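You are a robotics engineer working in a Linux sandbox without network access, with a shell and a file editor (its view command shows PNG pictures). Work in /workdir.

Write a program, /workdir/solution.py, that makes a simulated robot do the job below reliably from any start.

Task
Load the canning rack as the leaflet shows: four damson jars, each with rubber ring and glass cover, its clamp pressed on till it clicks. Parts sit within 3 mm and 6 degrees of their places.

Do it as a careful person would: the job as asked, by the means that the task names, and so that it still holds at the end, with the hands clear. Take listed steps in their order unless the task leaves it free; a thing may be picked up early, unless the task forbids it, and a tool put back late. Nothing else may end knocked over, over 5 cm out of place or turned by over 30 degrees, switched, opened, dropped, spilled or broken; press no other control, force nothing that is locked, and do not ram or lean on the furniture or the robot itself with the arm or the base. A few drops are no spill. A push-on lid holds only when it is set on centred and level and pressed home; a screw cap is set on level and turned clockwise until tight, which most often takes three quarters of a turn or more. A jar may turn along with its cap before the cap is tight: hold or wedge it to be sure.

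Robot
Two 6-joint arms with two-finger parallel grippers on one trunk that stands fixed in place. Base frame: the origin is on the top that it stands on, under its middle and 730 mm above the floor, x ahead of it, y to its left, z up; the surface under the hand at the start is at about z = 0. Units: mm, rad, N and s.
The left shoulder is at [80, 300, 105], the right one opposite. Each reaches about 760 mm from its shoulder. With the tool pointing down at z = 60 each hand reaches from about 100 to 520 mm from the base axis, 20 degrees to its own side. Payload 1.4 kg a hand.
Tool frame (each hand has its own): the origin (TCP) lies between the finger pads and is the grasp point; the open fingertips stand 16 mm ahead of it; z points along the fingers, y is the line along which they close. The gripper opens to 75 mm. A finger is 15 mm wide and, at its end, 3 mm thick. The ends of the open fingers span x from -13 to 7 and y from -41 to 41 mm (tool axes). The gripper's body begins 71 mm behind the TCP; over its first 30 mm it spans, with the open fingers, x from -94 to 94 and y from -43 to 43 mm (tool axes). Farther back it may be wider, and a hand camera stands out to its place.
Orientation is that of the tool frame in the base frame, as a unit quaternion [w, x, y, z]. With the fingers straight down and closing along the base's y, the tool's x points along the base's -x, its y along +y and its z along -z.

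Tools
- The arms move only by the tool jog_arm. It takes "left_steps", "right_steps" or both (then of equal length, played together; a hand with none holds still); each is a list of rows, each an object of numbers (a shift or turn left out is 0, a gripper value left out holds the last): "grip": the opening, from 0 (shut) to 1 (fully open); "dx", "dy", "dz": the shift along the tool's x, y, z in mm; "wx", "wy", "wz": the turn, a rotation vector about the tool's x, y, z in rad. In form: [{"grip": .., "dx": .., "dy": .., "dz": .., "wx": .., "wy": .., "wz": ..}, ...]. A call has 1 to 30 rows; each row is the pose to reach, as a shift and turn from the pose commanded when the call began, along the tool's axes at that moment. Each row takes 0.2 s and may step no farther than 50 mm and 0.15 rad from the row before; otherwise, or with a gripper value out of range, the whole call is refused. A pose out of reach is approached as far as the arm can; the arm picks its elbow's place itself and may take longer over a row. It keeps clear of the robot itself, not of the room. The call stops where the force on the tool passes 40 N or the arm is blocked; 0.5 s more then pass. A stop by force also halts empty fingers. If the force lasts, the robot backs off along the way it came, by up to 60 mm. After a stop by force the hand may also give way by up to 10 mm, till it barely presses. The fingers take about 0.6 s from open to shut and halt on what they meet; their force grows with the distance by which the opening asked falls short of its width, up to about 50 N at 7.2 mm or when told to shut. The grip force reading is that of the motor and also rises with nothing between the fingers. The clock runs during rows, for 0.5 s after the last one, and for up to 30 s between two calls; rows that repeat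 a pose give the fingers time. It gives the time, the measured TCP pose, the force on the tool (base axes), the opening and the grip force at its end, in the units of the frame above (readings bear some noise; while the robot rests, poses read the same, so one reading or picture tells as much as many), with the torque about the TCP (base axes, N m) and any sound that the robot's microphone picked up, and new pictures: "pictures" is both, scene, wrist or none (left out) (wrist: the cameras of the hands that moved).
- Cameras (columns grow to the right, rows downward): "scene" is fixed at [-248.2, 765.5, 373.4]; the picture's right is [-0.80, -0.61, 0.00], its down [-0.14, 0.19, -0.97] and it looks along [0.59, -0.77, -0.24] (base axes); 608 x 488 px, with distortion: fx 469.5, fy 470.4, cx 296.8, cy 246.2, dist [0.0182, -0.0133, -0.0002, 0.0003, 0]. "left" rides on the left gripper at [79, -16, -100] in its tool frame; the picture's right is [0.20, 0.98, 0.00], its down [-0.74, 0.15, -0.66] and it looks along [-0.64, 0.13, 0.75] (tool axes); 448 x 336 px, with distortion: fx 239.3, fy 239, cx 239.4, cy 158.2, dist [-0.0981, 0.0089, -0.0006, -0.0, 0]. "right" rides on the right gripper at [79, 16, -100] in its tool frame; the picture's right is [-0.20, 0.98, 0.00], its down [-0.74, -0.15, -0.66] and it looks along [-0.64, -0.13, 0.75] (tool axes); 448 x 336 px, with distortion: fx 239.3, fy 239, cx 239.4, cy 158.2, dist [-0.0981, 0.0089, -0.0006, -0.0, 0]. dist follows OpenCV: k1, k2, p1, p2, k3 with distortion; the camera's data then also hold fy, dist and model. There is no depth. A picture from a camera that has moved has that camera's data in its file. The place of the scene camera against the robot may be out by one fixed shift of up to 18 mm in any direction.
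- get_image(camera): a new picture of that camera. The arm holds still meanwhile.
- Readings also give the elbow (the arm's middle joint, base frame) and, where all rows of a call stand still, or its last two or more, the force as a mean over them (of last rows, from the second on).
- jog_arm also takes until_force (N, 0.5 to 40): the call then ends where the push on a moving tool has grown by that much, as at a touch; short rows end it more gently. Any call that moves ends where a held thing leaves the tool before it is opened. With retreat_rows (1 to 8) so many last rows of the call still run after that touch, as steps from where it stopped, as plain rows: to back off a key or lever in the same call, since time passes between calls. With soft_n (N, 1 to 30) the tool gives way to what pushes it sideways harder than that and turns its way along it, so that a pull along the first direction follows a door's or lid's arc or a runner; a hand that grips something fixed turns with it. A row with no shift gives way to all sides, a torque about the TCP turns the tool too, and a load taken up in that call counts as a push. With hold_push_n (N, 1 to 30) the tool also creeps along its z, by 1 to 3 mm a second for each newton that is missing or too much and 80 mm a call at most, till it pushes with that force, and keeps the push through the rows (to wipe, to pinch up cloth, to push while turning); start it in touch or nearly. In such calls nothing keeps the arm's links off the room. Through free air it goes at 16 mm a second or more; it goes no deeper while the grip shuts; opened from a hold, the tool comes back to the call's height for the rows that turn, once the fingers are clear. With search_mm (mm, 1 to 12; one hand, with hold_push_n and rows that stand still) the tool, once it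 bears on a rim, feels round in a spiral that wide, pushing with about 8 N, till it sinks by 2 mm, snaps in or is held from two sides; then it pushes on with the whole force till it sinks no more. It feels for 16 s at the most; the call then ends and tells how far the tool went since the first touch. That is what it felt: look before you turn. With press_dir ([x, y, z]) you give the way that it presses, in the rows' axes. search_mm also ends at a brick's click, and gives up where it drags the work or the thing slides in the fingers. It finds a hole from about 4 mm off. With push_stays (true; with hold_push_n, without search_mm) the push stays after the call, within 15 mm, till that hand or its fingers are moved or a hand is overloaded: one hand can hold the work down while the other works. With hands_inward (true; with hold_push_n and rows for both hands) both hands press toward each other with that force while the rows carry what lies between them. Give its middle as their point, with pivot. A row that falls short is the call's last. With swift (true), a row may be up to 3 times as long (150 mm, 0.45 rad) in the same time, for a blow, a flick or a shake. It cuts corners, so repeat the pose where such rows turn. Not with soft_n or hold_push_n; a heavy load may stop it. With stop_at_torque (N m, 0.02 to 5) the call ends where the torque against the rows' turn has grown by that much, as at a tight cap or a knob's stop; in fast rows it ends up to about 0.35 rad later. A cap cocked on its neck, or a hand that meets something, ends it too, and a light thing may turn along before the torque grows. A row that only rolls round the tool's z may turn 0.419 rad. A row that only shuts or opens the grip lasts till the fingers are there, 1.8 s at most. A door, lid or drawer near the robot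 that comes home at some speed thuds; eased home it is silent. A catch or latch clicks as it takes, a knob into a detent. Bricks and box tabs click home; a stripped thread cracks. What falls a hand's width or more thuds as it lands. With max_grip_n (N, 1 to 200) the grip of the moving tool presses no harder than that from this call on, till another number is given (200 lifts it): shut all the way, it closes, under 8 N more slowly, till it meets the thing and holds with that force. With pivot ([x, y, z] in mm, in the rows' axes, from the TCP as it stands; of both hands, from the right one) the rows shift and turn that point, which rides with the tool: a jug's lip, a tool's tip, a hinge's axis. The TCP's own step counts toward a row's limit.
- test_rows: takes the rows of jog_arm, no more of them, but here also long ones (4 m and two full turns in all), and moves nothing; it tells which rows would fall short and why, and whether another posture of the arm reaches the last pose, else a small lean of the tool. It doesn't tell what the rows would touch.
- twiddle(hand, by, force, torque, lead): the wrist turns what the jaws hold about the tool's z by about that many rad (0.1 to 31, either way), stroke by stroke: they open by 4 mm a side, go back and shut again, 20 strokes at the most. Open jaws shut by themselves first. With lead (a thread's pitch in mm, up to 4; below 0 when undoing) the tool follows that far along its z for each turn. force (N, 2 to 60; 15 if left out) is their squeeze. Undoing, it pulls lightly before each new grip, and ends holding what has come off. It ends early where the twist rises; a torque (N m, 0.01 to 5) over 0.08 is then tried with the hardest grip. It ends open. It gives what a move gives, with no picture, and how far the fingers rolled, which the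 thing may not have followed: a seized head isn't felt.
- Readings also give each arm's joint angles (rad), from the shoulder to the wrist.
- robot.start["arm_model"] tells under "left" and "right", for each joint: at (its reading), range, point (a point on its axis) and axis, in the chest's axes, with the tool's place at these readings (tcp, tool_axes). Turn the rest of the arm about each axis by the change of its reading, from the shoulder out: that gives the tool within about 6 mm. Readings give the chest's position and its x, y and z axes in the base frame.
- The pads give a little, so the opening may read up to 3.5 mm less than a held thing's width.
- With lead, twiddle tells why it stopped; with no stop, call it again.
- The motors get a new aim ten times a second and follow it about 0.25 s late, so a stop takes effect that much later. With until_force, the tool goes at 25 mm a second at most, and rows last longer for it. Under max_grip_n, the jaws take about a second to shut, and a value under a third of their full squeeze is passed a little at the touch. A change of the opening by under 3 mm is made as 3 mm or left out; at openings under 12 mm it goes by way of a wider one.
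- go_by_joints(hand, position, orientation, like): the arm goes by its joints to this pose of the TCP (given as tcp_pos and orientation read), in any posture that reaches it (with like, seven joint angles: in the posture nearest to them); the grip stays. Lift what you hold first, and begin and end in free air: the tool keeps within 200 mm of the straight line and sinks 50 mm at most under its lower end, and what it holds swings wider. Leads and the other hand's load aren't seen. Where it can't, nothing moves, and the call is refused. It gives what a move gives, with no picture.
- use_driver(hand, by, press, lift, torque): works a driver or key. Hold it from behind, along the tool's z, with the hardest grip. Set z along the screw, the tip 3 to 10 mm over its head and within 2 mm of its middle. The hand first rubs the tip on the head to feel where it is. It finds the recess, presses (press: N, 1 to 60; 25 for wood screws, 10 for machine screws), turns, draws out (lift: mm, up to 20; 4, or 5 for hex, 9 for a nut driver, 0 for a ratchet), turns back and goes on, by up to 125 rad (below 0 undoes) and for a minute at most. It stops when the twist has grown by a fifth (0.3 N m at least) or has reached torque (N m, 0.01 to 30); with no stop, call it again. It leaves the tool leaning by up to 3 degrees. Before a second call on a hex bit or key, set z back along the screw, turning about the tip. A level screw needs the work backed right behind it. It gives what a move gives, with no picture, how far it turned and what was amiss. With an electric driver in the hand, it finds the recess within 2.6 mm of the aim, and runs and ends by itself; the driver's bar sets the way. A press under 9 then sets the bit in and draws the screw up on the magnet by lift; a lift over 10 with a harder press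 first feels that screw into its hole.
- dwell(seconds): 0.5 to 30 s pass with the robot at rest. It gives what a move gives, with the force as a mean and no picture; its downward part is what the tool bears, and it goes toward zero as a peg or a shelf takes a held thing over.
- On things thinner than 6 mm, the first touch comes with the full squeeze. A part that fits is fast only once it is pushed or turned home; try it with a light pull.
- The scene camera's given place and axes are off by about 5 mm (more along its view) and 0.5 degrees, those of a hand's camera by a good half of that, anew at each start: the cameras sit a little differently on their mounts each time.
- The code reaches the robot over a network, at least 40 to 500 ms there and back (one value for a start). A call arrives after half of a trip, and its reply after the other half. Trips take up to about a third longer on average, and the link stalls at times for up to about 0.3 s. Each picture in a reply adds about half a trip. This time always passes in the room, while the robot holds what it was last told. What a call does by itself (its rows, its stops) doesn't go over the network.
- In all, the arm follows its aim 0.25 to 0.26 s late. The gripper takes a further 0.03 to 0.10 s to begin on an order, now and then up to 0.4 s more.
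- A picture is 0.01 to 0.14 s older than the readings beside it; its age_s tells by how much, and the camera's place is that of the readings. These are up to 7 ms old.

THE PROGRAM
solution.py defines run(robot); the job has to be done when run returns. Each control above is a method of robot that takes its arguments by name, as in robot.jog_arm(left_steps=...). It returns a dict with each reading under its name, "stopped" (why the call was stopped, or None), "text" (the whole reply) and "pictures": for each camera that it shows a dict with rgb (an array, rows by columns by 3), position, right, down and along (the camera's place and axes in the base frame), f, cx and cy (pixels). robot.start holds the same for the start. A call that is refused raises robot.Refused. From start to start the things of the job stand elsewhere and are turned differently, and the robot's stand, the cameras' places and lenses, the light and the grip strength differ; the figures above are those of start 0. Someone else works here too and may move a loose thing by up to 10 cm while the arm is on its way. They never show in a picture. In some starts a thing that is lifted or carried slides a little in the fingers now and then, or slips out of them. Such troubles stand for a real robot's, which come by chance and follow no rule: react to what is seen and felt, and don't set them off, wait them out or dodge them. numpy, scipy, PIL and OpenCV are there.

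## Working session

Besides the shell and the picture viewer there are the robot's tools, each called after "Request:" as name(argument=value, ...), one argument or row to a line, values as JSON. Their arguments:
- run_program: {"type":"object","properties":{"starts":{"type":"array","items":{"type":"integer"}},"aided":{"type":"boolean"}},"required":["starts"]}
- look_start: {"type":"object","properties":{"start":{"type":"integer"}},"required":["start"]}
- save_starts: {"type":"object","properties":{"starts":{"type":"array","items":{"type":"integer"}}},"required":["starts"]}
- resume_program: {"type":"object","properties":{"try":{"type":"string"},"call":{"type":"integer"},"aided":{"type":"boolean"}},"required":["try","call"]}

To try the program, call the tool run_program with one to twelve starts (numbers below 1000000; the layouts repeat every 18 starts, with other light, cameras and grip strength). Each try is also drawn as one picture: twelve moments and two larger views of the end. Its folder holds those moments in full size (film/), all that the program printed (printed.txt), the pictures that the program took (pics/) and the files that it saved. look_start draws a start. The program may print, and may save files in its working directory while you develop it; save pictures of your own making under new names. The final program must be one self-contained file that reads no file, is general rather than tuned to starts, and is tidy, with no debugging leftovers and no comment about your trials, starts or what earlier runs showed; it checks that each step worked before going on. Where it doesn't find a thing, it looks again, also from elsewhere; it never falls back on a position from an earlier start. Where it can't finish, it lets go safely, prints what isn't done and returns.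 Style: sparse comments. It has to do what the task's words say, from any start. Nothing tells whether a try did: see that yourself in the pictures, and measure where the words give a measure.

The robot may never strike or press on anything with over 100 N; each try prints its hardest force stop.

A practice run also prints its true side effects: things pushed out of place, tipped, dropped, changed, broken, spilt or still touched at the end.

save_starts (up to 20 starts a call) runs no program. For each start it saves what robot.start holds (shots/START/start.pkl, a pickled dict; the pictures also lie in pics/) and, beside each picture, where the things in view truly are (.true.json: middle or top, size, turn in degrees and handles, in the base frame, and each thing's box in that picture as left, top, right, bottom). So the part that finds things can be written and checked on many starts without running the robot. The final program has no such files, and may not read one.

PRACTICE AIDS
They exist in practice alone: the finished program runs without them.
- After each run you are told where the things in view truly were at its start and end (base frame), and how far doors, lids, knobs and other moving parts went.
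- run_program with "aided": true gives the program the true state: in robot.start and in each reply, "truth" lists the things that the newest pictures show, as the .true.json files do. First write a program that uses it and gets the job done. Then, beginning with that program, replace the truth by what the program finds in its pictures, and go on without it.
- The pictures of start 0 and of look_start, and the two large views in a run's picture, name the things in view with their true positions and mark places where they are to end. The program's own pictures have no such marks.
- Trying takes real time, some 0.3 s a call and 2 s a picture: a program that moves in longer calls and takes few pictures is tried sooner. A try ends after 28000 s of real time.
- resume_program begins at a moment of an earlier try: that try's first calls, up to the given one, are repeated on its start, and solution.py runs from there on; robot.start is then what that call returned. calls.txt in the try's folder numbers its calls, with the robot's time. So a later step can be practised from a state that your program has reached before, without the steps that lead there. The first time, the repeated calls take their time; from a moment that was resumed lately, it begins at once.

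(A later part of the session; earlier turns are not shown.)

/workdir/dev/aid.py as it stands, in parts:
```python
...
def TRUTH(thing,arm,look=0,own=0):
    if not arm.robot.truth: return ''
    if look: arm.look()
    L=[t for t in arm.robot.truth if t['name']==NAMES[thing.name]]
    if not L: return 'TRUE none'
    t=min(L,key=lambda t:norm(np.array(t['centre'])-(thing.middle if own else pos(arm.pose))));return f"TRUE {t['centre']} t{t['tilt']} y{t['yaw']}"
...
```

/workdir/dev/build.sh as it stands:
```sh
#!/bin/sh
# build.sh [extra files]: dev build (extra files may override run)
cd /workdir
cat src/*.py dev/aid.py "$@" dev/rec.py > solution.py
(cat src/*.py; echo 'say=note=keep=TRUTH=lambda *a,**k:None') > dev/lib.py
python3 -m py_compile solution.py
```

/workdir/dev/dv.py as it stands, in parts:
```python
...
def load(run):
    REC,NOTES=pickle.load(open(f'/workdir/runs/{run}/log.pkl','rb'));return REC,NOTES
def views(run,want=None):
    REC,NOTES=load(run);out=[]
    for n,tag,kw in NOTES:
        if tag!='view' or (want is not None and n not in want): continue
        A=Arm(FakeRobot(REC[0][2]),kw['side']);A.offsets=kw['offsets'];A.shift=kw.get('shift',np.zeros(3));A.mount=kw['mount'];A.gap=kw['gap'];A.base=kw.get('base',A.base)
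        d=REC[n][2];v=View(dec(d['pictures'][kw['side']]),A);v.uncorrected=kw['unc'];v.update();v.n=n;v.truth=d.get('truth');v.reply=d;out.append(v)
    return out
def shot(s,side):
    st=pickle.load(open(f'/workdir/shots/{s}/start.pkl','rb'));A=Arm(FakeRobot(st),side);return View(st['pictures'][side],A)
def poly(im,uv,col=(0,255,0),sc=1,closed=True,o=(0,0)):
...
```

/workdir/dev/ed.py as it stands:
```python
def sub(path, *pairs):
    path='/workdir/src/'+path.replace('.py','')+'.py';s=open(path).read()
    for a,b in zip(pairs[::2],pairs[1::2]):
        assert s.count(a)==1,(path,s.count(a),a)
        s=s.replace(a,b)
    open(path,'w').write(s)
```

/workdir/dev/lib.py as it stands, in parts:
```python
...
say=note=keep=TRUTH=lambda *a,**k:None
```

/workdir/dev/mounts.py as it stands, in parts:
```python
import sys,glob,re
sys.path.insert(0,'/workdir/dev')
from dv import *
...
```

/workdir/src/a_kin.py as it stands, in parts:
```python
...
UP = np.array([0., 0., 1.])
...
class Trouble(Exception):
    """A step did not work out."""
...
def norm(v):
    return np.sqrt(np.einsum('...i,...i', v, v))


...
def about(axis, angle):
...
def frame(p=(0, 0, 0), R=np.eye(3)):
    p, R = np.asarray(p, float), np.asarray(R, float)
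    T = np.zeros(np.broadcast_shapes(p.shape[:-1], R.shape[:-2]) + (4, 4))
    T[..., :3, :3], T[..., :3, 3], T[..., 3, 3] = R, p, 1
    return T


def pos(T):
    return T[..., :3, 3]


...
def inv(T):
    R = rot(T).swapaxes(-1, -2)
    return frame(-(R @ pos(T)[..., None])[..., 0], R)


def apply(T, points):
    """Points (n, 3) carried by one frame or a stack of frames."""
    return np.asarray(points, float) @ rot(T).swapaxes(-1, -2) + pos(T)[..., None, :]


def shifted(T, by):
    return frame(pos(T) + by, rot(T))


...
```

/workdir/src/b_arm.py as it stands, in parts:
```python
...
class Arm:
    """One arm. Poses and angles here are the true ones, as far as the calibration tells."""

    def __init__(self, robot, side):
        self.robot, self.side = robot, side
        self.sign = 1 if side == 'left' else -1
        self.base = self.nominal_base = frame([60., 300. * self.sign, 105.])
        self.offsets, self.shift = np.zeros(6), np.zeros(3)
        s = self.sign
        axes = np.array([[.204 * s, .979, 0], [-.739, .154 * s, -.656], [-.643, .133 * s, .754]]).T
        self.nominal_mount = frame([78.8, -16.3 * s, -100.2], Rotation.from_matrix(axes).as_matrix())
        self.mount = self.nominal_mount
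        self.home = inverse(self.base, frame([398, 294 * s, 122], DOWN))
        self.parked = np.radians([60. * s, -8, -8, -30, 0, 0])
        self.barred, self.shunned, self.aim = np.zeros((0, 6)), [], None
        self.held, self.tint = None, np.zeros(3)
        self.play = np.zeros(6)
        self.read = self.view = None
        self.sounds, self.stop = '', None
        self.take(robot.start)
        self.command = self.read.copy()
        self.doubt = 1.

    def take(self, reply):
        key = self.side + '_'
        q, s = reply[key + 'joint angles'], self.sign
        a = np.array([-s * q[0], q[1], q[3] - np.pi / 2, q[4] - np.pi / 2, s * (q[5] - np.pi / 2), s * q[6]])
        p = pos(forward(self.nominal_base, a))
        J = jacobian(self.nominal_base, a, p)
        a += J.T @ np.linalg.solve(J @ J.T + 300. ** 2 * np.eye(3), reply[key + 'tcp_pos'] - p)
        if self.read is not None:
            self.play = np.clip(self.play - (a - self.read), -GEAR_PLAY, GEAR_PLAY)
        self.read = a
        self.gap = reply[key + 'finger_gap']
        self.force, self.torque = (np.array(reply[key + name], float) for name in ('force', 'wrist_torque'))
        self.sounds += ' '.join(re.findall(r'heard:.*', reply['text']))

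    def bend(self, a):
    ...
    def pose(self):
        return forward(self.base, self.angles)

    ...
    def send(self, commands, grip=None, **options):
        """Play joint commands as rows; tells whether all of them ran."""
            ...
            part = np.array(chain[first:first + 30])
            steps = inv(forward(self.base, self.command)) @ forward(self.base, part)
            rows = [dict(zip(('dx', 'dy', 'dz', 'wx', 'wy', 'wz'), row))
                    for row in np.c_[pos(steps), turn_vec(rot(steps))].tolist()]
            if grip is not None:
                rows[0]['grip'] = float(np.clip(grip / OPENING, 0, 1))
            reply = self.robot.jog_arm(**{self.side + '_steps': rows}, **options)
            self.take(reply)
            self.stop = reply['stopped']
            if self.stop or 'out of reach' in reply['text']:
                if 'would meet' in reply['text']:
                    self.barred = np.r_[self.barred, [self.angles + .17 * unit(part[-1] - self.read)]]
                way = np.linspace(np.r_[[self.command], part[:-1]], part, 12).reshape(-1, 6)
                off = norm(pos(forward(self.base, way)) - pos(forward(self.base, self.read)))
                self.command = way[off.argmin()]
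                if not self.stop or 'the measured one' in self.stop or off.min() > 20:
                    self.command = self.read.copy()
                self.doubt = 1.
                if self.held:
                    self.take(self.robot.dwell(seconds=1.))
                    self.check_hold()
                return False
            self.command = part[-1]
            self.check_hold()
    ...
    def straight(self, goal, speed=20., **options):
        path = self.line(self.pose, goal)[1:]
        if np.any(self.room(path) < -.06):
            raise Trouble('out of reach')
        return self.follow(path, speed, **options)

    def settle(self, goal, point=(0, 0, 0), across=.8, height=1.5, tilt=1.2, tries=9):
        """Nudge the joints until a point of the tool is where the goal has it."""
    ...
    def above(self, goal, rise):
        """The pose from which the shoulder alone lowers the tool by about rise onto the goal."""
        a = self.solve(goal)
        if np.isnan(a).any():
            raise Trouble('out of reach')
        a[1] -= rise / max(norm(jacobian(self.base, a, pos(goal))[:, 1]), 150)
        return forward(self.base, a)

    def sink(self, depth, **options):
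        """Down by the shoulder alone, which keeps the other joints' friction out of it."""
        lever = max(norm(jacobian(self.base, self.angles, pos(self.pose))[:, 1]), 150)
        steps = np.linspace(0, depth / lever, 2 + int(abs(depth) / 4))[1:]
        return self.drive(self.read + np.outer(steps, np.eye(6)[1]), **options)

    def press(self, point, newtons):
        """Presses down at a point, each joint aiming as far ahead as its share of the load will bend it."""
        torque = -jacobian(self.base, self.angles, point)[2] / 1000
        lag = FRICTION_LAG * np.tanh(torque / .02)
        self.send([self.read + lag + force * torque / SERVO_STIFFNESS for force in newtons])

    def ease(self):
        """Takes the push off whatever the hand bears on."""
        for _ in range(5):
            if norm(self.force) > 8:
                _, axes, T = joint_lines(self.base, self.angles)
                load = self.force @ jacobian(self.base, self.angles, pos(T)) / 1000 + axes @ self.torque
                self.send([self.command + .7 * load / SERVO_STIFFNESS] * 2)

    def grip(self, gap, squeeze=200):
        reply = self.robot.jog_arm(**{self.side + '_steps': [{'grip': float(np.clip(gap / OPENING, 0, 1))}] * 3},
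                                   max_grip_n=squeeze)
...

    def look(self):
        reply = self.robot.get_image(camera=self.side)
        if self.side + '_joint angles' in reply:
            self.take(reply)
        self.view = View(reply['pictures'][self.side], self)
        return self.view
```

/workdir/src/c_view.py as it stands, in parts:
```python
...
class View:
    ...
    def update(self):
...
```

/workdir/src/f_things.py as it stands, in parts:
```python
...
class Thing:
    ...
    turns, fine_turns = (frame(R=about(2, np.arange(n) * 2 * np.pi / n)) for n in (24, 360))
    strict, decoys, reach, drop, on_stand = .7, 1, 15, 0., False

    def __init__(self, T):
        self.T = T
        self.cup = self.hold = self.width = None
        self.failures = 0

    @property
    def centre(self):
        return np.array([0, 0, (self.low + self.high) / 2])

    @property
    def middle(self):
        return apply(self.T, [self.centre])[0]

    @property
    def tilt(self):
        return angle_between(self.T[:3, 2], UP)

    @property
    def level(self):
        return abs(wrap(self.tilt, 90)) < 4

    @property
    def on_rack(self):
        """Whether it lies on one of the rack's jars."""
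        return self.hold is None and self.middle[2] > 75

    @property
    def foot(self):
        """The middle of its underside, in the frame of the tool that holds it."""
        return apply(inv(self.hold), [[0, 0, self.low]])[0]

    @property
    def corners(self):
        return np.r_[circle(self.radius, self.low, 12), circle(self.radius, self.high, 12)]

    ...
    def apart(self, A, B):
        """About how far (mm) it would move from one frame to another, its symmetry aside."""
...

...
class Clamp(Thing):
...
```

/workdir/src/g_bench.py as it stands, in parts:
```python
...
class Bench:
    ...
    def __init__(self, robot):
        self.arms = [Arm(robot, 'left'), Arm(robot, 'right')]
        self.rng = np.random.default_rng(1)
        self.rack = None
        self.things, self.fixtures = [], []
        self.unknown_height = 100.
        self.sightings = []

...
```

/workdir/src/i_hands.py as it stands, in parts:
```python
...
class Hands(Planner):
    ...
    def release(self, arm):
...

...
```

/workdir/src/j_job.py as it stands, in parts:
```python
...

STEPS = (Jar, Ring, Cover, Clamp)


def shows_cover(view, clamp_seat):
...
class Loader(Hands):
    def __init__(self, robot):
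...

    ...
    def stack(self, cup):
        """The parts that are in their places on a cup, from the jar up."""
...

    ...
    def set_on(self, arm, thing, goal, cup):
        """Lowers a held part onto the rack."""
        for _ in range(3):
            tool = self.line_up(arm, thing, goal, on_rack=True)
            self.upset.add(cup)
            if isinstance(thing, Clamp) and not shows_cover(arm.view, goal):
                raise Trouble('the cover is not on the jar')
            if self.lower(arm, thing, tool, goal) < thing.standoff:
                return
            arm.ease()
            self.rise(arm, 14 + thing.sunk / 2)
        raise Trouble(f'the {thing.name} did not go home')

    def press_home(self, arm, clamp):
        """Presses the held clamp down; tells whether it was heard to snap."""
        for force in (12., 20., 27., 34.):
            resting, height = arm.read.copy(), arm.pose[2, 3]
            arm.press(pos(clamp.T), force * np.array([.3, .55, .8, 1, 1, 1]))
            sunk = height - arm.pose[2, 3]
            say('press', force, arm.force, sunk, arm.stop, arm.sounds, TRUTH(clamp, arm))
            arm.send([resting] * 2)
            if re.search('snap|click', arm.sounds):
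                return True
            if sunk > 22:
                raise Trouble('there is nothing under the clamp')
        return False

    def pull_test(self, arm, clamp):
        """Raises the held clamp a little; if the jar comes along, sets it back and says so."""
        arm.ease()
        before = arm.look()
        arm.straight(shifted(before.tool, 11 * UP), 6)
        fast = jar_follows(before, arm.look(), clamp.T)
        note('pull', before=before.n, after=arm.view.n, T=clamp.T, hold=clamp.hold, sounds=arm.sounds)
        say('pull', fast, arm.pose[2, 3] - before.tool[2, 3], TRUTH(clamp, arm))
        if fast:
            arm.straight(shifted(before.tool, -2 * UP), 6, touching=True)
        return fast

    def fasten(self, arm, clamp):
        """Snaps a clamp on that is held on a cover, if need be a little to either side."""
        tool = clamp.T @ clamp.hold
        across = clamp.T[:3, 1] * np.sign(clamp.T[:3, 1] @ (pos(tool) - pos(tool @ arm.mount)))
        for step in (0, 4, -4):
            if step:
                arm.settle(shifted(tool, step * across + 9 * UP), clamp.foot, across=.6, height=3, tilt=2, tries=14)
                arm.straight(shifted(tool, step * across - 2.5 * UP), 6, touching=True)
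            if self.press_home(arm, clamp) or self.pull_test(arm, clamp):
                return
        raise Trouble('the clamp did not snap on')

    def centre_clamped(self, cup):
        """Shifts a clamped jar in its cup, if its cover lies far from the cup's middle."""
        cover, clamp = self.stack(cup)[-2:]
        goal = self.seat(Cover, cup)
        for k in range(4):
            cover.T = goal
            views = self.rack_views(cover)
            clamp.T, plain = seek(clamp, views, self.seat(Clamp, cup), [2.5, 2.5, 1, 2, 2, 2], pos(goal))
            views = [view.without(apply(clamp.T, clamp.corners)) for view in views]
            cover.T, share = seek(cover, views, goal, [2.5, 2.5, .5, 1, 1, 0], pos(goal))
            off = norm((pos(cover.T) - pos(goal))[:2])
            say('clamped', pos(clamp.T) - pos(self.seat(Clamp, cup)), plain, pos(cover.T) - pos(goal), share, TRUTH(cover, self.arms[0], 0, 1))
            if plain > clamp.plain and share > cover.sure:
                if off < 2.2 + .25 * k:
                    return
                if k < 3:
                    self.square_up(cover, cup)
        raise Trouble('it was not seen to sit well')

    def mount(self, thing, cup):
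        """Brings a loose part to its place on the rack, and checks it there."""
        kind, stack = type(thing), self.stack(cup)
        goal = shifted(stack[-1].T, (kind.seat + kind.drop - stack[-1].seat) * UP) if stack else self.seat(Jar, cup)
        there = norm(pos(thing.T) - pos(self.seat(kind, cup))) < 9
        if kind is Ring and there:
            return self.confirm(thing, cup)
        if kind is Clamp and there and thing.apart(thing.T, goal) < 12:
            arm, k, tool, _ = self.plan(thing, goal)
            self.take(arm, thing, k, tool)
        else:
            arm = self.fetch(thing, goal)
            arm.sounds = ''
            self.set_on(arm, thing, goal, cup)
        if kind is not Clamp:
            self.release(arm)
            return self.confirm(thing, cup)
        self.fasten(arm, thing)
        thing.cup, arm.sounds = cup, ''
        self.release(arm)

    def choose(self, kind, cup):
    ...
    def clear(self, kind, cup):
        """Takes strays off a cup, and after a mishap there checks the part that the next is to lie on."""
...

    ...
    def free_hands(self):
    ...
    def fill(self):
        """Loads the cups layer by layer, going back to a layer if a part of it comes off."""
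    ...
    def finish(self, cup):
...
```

Request:
resume_program(
  try="runs/037_start108",
  call=922,
  aided=true,
)

```text
start 108: the program ran to its end; ended at 1761 s after 14 calls; force stops 0; side effects: jr clamp2 is still touched; picture: runs/041_start108/film.png
truly, at the start (base frame, mm): damson jar middle [183.0, 224.0, 40.0], turned 38.0 degrees; rubber sealing ring middle [292.0, -290.0, 27.0], turned -90.0 degrees; glass jar cover middle [292.0, 295.0, 29.0], turned -90.0 degrees; damson jar middle [148.0, -60.0, 28.0], turned 82.0 degrees; rubber sealing ring middle [292.0, -385.0, 27.0], turned -90.0 degrees; glass jar cover middle [392.0, 295.0, 29.0], turned -90.0 degrees; damson jar middle [405.0, 87.0, 47.0], turned -143.0 degrees; rubber sealing ring middle [392.0, -290.0, 27.0], turned -90.0 degrees; glass jar cover middle [492.0, 195.0, 29.0], turned -90.0 degrees; damson jar middle [495.0, 296.0, 47.0], turned -84.0 degrees; rubber sealing ring middle [392.0, -385.0, 27.0], turned -90.0 degrees; glass jar cover middle [492.0, 95.0, 29.0], turned -90.0 degrees; spring clamp middle [219.0, -491.0, 19.0], turned 157.0 degrees; spring clamp middle [369.0, -476.0, 19.0], turned -55.0 degrees; spring clamp middle [548.0, -433.0, 17.0], turned 2.0 degrees; spring clamp middle [461.0, -389.0, 19.0], turned 85.0 degrees
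truly, at the end (base frame, mm): damson jar middle [325.0, -47.0, 53.0], turned 98.0 degrees; rubber sealing ring middle [325.0, -47.0, 83.0], turned -25.0 degrees; glass jar cover middle [326.0, -48.0, 90.0], turned -165.0 degrees; damson jar middle [325.0, -153.0, 53.0], turned 154.0 degrees; rubber sealing ring middle [428.0, -47.0, 83.0], turned -34.0 degrees; glass jar cover middle [326.0, -153.0, 90.0], turned -151.0 degrees; damson jar middle [430.0, -153.0, 53.0], turned -171.0 degrees; rubber sealing ring middle [430.0, -153.0, 83.0], turned -25.0 degrees; glass jar cover middle [430.0, -153.0, 90.0], turned -136.0 degrees; damson jar middle [428.0, -48.0, 53.0], turned -129.0 degrees; rubber sealing ring middle [326.0, -152.0, 83.0], turned -142.0 degrees; glass jar cover middle [428.0, -47.0, 90.0], turned -105.0 degrees; spring clamp middle [428.0, -48.0, 88.0], turned 90.0 degrees; spring clamp middle [427.0, -153.0, 88.0], turned 89.0 degrees; spring clamp middle [549.0, -433.0, 17.0], turned 3.0 degrees; spring clamp middle [505.0, -310.0, 19.0], turned 97.0 degrees
start  [ 424.  -152.5   95.3] 62.8 [ 0.6 -0.7  5.2] njar[430,-153,53]t0[18,88] cover[430,-153,90]t0[84,96] clamp[426,-153,88]t2[71,105] 90.0
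[[-0.97, -0.06, 0.23], [-0.06, 1.0, 0.02], [-0.23, 0.0, -0.97]] [ 22.  24.  -9. -28.  -4. -18.] 34.1 {'name': 'spring clamp', 'centre': [426.0, -153.0, 88.0], 'size': [66.0, 14.0, 33.0], 'yaw': 90.0, 'tilt': 2, 'foot_top_z': [71.0, 105.0]}
12.0  [ 423.1 -152.9   92.6] 62.8 [ 0.3 -0.9 17.8] njar[430,-153,53]t0[18,88] cover[430,-153,90]t0[84,96] clamp[426,-153,88]t1[71,105] 90.0
20.0  [ 421.7 -153.3   89.1] 62.8 [-0.6 -0.7 25.6] njar[430,-153,53]t0[18,88] cover[430,-153,90]t0[84,95] clamp[426,-153,88]t0[71,104] 90.0
27.0  [ 421.4 -153.8   84.7] 62.8 [-0.5 -0.2 29.8] njar[430,-153,53]t0[18,88] cover[430,-153,90]t0[84,95] clamp[426,-153,88]t0[71,104] 89.0
34.0  [ 421.1 -154.    78.2] 63.5 [ 0.3 -1.1 34.7] njar[430,-153,53]t0[18,88] cover[430,-153,90]t0[84,95] clamp[426,-153,88]t0[71,104] 89.0
rest  [ 424.4 -153.    88.1] 63.5 [2.  0.7 3.5] njar[430,-153,53]t0[18,88] cover[430,-153,90]t0[84,96] clamp[427,-153,88]t0[71,105] 89.0
```

```bash
cd /workdir && python3 - <<'EOF'
import sys,glob,re
sys.path.insert(0,'dev')
from dv import *
rows=[]
for f in sorted(glob.glob('runs/034_start*')):
    REC,_=load(f[5:]);L=open(f+'/out.txt').read().split('\n');out=[]
    def rel(n):
        while not REC[n][2].get('truth'): n-=1
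        name,kw,d=REC[n];s='right' if ('right_steps' in kw or kw.get('camera')=='right') else 'left'
        return d['truth']
    for i,l in enumerate(L):
        m=re.match(r'\[(\d+)\] (down|press) (.*)TRUE \[(.*)\] t(\d+)',l)
        if not m: continue
        n=int(m[1]);c=np.array(eval(m[4]))
        if m[2]=='down':
            if not any('cover seen' in x for x in L[i-5:i]): continue
            drift=np.array(re.findall(r'-?\d+\.?\d*',m[3])[:3],float)
        J=[t for t in rel(n) if t['name']=='damson jar' and norm(np.array(t['centre'][:2])-c[:2])<20]
        if not J: continue
        off=c[:2]-J[0]['centre'][:2]
        if m[2]=='down': out.append(f'| d{drift[0]:.1f},{drift[1]:.1f} o{off[0]:.0f},{off[1]:.0f}')
        else: out.append(f"{m[3].split('.')[0]}:{off[0]:.0f}{'S' if 'snap' in l else ''}")
    print(f[-2:],*out)
EOF
```

```text
54 | d0.5,-0.2 o0,0 12:0 20:0S | d-1.7,-0.6 o-4,0 12:0 20:0S | d1.1,-0.2 o0,-1 12:0 20:0S | d0.7,0.5 o0,-1 12:0 20:0S
55 | d0.9,0.5 o1,0 | d-0.6,0.6 o1,0 12:1 20:0S | d-0.2,-0.2 o1,0 12:0S | d-0.3,-0.2 o0,0 12:0 | d-1.2,-0.2 o0,0 12:0 20:0S
56 | d2.7,-0.5 o1,0 12:0S | d-0.0,0.5 o1,1 12:0S | d-0.9,-0.1 o1,0 12:-1 20:-1 27:-1S | d-1.7,0.1 o1,1 12:0 20:0S
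57 | d0.9,-0.9 o1,-1 12:0 20:0S | d1.5,-1.2 o0,-1 12:-1 20:-1 | d1.8,-1.3 o2,-1 12:2 20:1 | d-0.1,-1.7 o1,0 12:1 20:0S
58 | d0.3,-0.7 o-1,-1 12:-2 20:0S | d1.2,0.3 o1,1 12:0S | d-0.4,-0.7 o1,0 12:0 20:0S | d-3.1,-0.3 o-4,0 12:0S
61 | d-0.1,-1.0 o0,0 12:0 20:0S | d-0.5,-0.8 o1,0 12:0 20:0S | d-1.0,-0.5 o0,1 12:0 20:0S | d-2.6,-0.3 o-3,0 12:0S
63 | d-0.9,-1.3 o0,0 12:1 20:0S | d-1.3,0.1 o0,0 12:0 20:0S | d-0.5,0.1 o0,0 12:0 20:0S | d-0.0,0.2 o1,0 12:0S
65 | d0.2,0.5 o0,0 12:0 20:0S | d-0.4,0.2 o0,0 12:0 20:0S | d-2.3,-0.3 o0,1 12:4 20:3 27:3 34:3 12:8 20:7 27:7 34:7 12:0 20:0S | d-1.0,-0.2 o1,0 12:0S
66 | d-0.8,0.5 o1,0 12:0S | d-0.2,-0.1 o0,0 12:1 20:0 27:0S | d-0.1,-1.0 o1,0 12:0 20:0S | d1.4,0.3 o0,0 12:0S
67 | d-0.6,0.4 o1,0 12:0S | d-0.8,0.3 o0,0 12:0 20:0S | d0.4,-1.2 o0,1 12:2 20:0S | d-0.8,0.3 o0,0 12:0S
68 | d0.8,-0.7 o0,0 12:0 20:0S | d0.7,0.7 o1,0 12:0 20:0 27:0 | d1.1,1.4 o0,2 | d-0.7,0.9 o-2,1 12:0 20:0S | d0.2,-0.1 o1,0 12:1 20:0S
71 | d0.8,-0.3 o1,0 12:0 20:0S | d0.2,-0.1 o0,0 12:0 20:0S | d0.1,-0.5 o1,0 12:0S | d-0.2,-0.7 o0,1 12:1 20:0S
```

```bash
cd /workdir && cat > /tmp/e3.py <<'EOF'
import sys; sys.path.insert(0,'/workdir/dev')
from ed import sub
sub('b_arm', "    def __init__(self, robot, side):\n        self.robot, self.side = robot, side\n",
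"    def __init__(self, robot, side, sounds):\n        self.robot, self.side, self.sounds = robot, side, sounds\n",
"""        self.read = self.view = None
        self.sounds, self.stop = '', None
""", """        self.read = self.view = None
""", """        self.sounds += ' '.join(re.findall(r'heard:.*', reply['text']))
""", """        self.listen(reply)

    def listen(self, reply):
        self.sounds.update(re.findall('snap|click|pop', ' '.join(re.findall('heard:.*', reply['text']))))
""", """            self.stop = reply['stopped']
            if self.stop or 'out of reach' in reply['text']:
""", """            stop = reply['stopped']
            if stop or 'out of reach' in reply['text']:
""", "if not self.stop or 'the measured one' in self.stop or", "if not stop or 'the measured one' in stop or",
"""        if self.side + '_joint angles' in reply:
            self.take(reply)
""", """        self.listen(reply)
""")
sub('g_bench', """        self.arms = [Arm(robot, 'left'), Arm(robot, 'right')]
""", """        self.sounds = set()
        self.arms = [Arm(robot, side, self.sounds) for side in ('left', 'right')]
""")
s=open('/workdir/src/j_job.py').read()
a=s.index("    def press_home(");b=s.index("    def pull_test(")
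c=s.index("    def fasten(");d=s.index("    def centre_clamped(")
s=s[:a]+'''    @property
    def snapped(self):
        """Whether a clamp was heard to go on, and not to come off again."""
        return bool(self.sounds) and 'pop' not in self.sounds

    def press_home(self, arm, clamp, tool, forces):
        """Sets the held clamp on the cover from just above, and presses ever harder until it is heard."""
        arm.settle(arm.above(tool, 5), clamp.foot, across=.5, height=1.5, tilt=2, tries=16)
        arm.sink(arm.pose[2, 3] - tool[2, 3] + 2.5, touching=True)
        say('set', apply(arm.pose, [clamp.foot])[0] - apply(tool, [clamp.foot])[0], arm.force, TRUTH(clamp, arm))
        for force in forces:
            if self.sounds:
                break
            resting, height = arm.read.copy(), arm.pose[2, 3]
            arm.press(pos(clamp.T), force * np.array([.3, .55, .8, 1, 1, 1]))
            sunk = height - arm.pose[2, 3]
            say('press', force, arm.force, sunk, self.sounds, TRUTH(clamp, arm))
            arm.send([resting] * 2)
            if sunk > 22:
                raise Trouble('there is nothing under the clamp')

'''+s[b:c]+'''    def fasten(self, arm, clamp):
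        """Snaps a clamp on that is held on a cover, if need be a little to either side."""
        tool = clamp.T @ clamp.hold
        across = clamp.T[:3, 1] * np.sign(clamp.T[:3, 1] @ (pos(tool) - pos(tool @ arm.mount)))
        arm.grip(0)
        for step, stages in ((0, 3), (3.5, 3), (-3.5, 3), (0, 4)):
            if not self.snapped:
                self.sounds.clear()
                self.press_home(arm, clamp, shifted(tool, step * across), PRESSES[:stages])
            tool = shifted(tool, UP * (pos(arm.pose) - pos(tool)))
            if self.snapped or self.pull_test(arm, clamp):
                return
        raise Trouble('the clamp did not snap on')

'''+s[d:]
open('/workdir/src/j_job.py','w').write(s)
sub('j_job', "STEPS = (Jar, Ring, Cover, Clamp)\n", "STEPS = (Jar, Ring, Cover, Clamp)\nPRESSES = (12., 20., 27., 34.)\n",
"""        arm.ease()
        before = arm.look()
""", """        self.sounds.clear()
        arm.ease()
        before = arm.look()
""", "hold=clamp.hold, sounds=arm.sounds)", "hold=clamp.hold)",
"""            arm.straight(shifted(before.tool, -2 * UP), 6, touching=True)
        return fast
""", """            arm.straight(shifted(before.tool, -2 * UP), 6, touching=True)
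        return fast and 'pop' not in self.sounds
""", """        if kind is Clamp and there and thing.apart(thing.T, goal) < 12:
""", """        self.sounds.clear()
        if kind is Clamp and there and thing.apart(thing.T, goal) < 12:
""", """            arm.sounds = ''
            self.set_on""", """            self.sounds.clear()
            self.set_on""", """        thing.cup, arm.sounds = cup, ''
        self.release(arm)
""", """        thing.cup = cup
        try:
            self.release(arm)
        finally:
            self.check_clamp(cup)

    def check_clamp(self, cup):
        if 'pop' in self.sounds:
            self.stack(cup)[-1].cup = None
            raise Trouble('the clamp came off again')
""")
EOF
python3 /tmp/e3.py; grep -n "sounds\|\.stop\b" src/*.py | cut -c1-130; sed -n '/def finish/,/def withdraw/p' src/j_job.py
```

```text
src/b_arm.py:16:    def __init__(self, robot, side, sounds):
src/b_arm.py:17:        self.robot, self.side, self.sounds = robot, side, sounds
src/b_arm.py:50:        self.sounds.update(re.findall('snap|click|pop', ' '.join(re.findall('heard:.*', reply['text']))))
src/g_bench.py:12:        self.sounds = set()
src/g_bench.py:13:        self.arms = [Arm(robot, side, self.sounds) for side in ('left', 'right')]
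src/j_job.py:160:        return bool(self.sounds) and 'pop' not in self.sounds
src/j_job.py:168:            if self.sounds:
src/j_job.py:173:            say('press', force, arm.force, sunk, self.sounds, TRUTH(clamp, arm))
src/j_job.py:180:        self.sounds.clear()
src/j_job.py:189:        return fast and 'pop' not in self.sounds
src/j_job.py:198:                self.sounds.clear()
src/j_job.py:231:        self.sounds.clear()
src/j_job.py:237:            self.sounds.clear()
src/j_job.py:250:        if 'pop' in self.sounds:
    def finish(self, cup):
        for _ in range(2):
            try:
                return self.centre_clamped(cup)
            except Trouble as trouble:
                reason = trouble
                self.free_hands()
        print(f'The jar in cup {cup + 1} is clamped, but may be off centre ({reason}).')

    def work(self):
        self.survey()
        keep(self)
        self.make_way()
        self.fill()
        for cup in range(len(CUPS)):
            if len(self.stack(cup)) == len(STEPS):
                self.finish(cup)

    def withdraw(self):
```

```bash
cd /workdir && cat > /tmp/e4.py <<'EOF'
import sys; sys.path.insert(0,'/workdir/dev')
from ed import sub
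sub('a_kin', "from contextlib import suppress", "from contextlib import contextmanager, suppress")
sub('j_job', """        try:
            self.release(arm)
        finally:
            self.check_clamp(cup)

    def check_clamp(self, cup):
        if 'pop' in self.sounds:
            self.stack(cup)[-1].cup = None
            raise Trouble('the clamp came off again')
""", """        with self.minding(thing):
            self.release(arm)
""", """    def centre_clamped(self, cup):
""", """    @contextmanager
    def minding(self, clamp):
        \"\"\"Counts a clamp as loose again if it is heard to come off meanwhile.\"\"\"
        self.sounds.clear()
        try:
            yield
        finally:
            if 'pop' in self.sounds:
                clamp.cup = None
                raise Trouble('the clamp came off again')

    def centre_clamped(self, cup):
""", """        for _ in range(2):
            try:
                return self.centre_clamped(cup)
            except Trouble as trouble:
                reason = trouble
                self.free_hands()
        print(f'The jar in cup {cup + 1} is clamped, but may be off centre ({reason}).')
""", """        for _ in range(2):
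            if len(self.stack(cup)) < len(STEPS):
                return
            try:
                with self.minding(self.stack(cup)[-1]):
                    return self.centre_clamped(cup)
            except Trouble as trouble:
                print(f'A try at centring the jar in cup {cup + 1} failed: {trouble}.')
                self.free_hands()
                self.fill()
        print(f'Not done: the jar in cup {cup + 1} may be off centre.')
""", """            if len(self.stack(cup)) == len(STEPS):
                self.finish(cup)
""", """            self.finish(cup)
""", """        tries = Counter()
""", "", "and tries[step] < 10]", "and self.tries[step] < 10]", "            tries[layer, cup] += 1", "            self.tries[layer, cup] += 1",
"        self.upset = set()\n", "        self.upset, self.tries = set(), Counter()\n")
EOF
python3 /tmp/e4.py; sed -i "s/Arm(FakeRobot(REC\[0\]\[2\]),kw\['side'\])/Arm(FakeRobot(REC[0][2]),kw['side'],set())/; s/Arm(FakeRobot(st),side)/Arm(FakeRobot(st),side,set())/" dev/dv.py
cat > dev/x108.py <<'EOF'

def run(robot):
    B = Loader(robot); arm = B.arms[1]
    C = np.array([429.6, -152.6])
    def show(tag):
        r = robot.get_image(camera='right')
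        T = {t['name'][-5:]: t for t in r.get('truth') or [] if norm(np.array(t['centre'][:2]) - C) < 20}
        print(tag, B.sounds, np.round(pos(arm.pose), 1), arm.gap, arm.force, *[f"{k}{T[k]['centre']}t{T[k]['tilt']}".replace('.0', '').replace(' ', '') for k in ('n jar', 'clamp') if k in T])
        return T
    T = show('start')
    clamp = Clamp(frame(np.r_[pos(arm.pose)[:2] + [2, 0], pos(arm.pose)[2] + 0], about(2, np.pi / 2)))
    clamp.hold = inv(clamp.T) @ arm.pose; clamp.width = 63; arm.held = clamp
    clamp.T = shifted(clamp.T, [WRONG, 0, 0])
    press, pull = arm.press, B.pull_test
    def p2(point, n): press(point, n); show('press %.0f' % n[-1])
    def q2(*a): show('rest'); r = pull(*a); show('pull %s' % r); return r
    arm.press, B.pull_test = p2, q2
    B.fasten(arm, clamp); show('done')
    B.release(arm); show('released')
EOF
echo "WRONG=-1." > /tmp/w.py; dev/build.sh dev/x108.py /tmp/w.py
```

```text
(no output)
```

Request:
resume_program(
  try="runs/037_start108",
  call=922,
  aided=true,
)

```text
start 108: the program ran to its end; ended at 1778 s after 33 calls; force stops 0; side effects: none; picture: runs/042_start108/film.png
truly, at the start (base frame, mm): damson jar middle [183.0, 224.0, 40.0], turned 38.0 degrees; rubber sealing ring middle [292.0, -290.0, 27.0], turned -90.0 degrees; glass jar cover middle [292.0, 295.0, 29.0], turned -90.0 degrees; damson jar middle [148.0, -60.0, 28.0], turned 82.0 degrees; rubber sealing ring middle [292.0, -385.0, 27.0], turned -90.0 degrees; glass jar cover middle [392.0, 295.0, 29.0], turned -90.0 degrees; damson jar middle [405.0, 87.0, 47.0], turned -143.0 degrees; rubber sealing ring middle [392.0, -290.0, 27.0], turned -90.0 degrees; glass jar cover middle [492.0, 195.0, 29.0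], turned -90.0 degrees; damson jar middle [495.0, 296.0, 47.0], turned -84.0 degrees; rubber sealing ring middle [392.0, -385.0, 27.0], turned -90.0 degrees; glass jar cover middle [492.0, 95.0, 29.0], turned -90.0 degrees; spring clamp middle [219.0, -491.0, 19.0], turned 157.0 degrees; spring clamp middle [369.0, -476.0, 19.0], turned -55.0 degrees; spring clamp middle [548.0, -433.0, 17.0], turned 2.0 degrees; spring clamp middle [461.0, -389.0, 19.0], turned 85.0 degrees
truly, at the end (base frame, mm): damson jar middle [325.0, -47.0, 53.0], turned 98.0 degrees; rubber sealing ring middle [325.0, -47.0, 83.0], turned -25.0 degrees; glass jar cover middle [326.0, -48.0, 90.0], turned -165.0 degrees; rubber sealing ring middle [428.0, -47.0, 83.0], turned -34.0 degrees; glass jar cover middle [326.0, -153.0, 90.0], turned -151.0 degrees; damson jar middle [428.0, -152.0, 53.0], turned -171.0 degrees; rubber sealing ring middle [428.0, -152.0, 83.0], turned -24.0 degrees; glass jar cover middle [427.0, -152.0, 90.0], turned -136.0 degrees; damson jar middle [428.0, -48.0, 53.0], turned -129.0 degrees; glass jar cover middle [428.0, -47.0, 90.0], turned -105.0 degrees; spring clamp middle [428.0, -48.0, 88.0], turned 90.0 degrees; spring clamp middle [428.0, -152.0, 88.0], turned 90.0 degrees; spring clamp middle [549.0, -433.0, 17.0], turned 3.0 degrees; spring clamp middle [505.0, -310.0, 19.0], turned 97.0 degrees; canning rack middle [377.0, -100.0, 34.0], turned -90.0 degrees; jar board middle [377.0, -100.0, 16.0], turned -90.0 degrees
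start set() [ 424.  -152.5   95.3] 62.8 [ 0.6 -0.7  5.2] njar[430,-153,53]t0 clamp[426,-153,88]t2
press 12 set() [ 422.  -152.2   93.7] 62.8 [ 0.1 -0.8 13.5] njar[430,-153,53]t0 clamp[424,-152,88]t2
press 20 set() [ 421.5 -151.9   92.5] 62.8 [-0.8 -0.7 21.4] njar[430,-153,53]t0 clamp[424,-152,88]t2
press 27 set() [ 419.6 -151.8   86.5] 62.8 [ 0.5 -0.9 25.7] njar[430,-152,53]t0 clamp[424,-151,88]t1
rest set() [ 422.3 -151.    95.7] 62.8 [-1.6 -1.9 -1. ] njar[430,-152,53]t0 clamp[424,-151,88]t1
pull False set() [ 421.5 -151.3  106.8] 62.8 [-2.8 -1.5 -2.5] njar[430,-152,53]t0 clamp[424,-151,100]t1
press 12 {'snap'} [ 426.  -152.2   93.8] 62.8 [ 0.7  0.9 13.9] njar[428,-152,53]t0 clamp[428,-152,88]t2
done {'snap'} [ 425.5 -151.9   95.9] 62.8 [0.6 0.9 3.2] njar[428,-152,53]t1 clamp[427,-152,89]t1
released {'snap'} [ 426.1 -151.6  142.5] 74.8 [-5.  -1.8 -2.6] njar[428,-152,53]t0 clamp[428,-152,88]t0
```

```bash
cd /workdir && dev/build.sh && python3 dev/final_build.py dev/final_v2.py
```

```text
unused class attr Clamp _
unused attr __dict__ 988
undefined set() lines 2313
```

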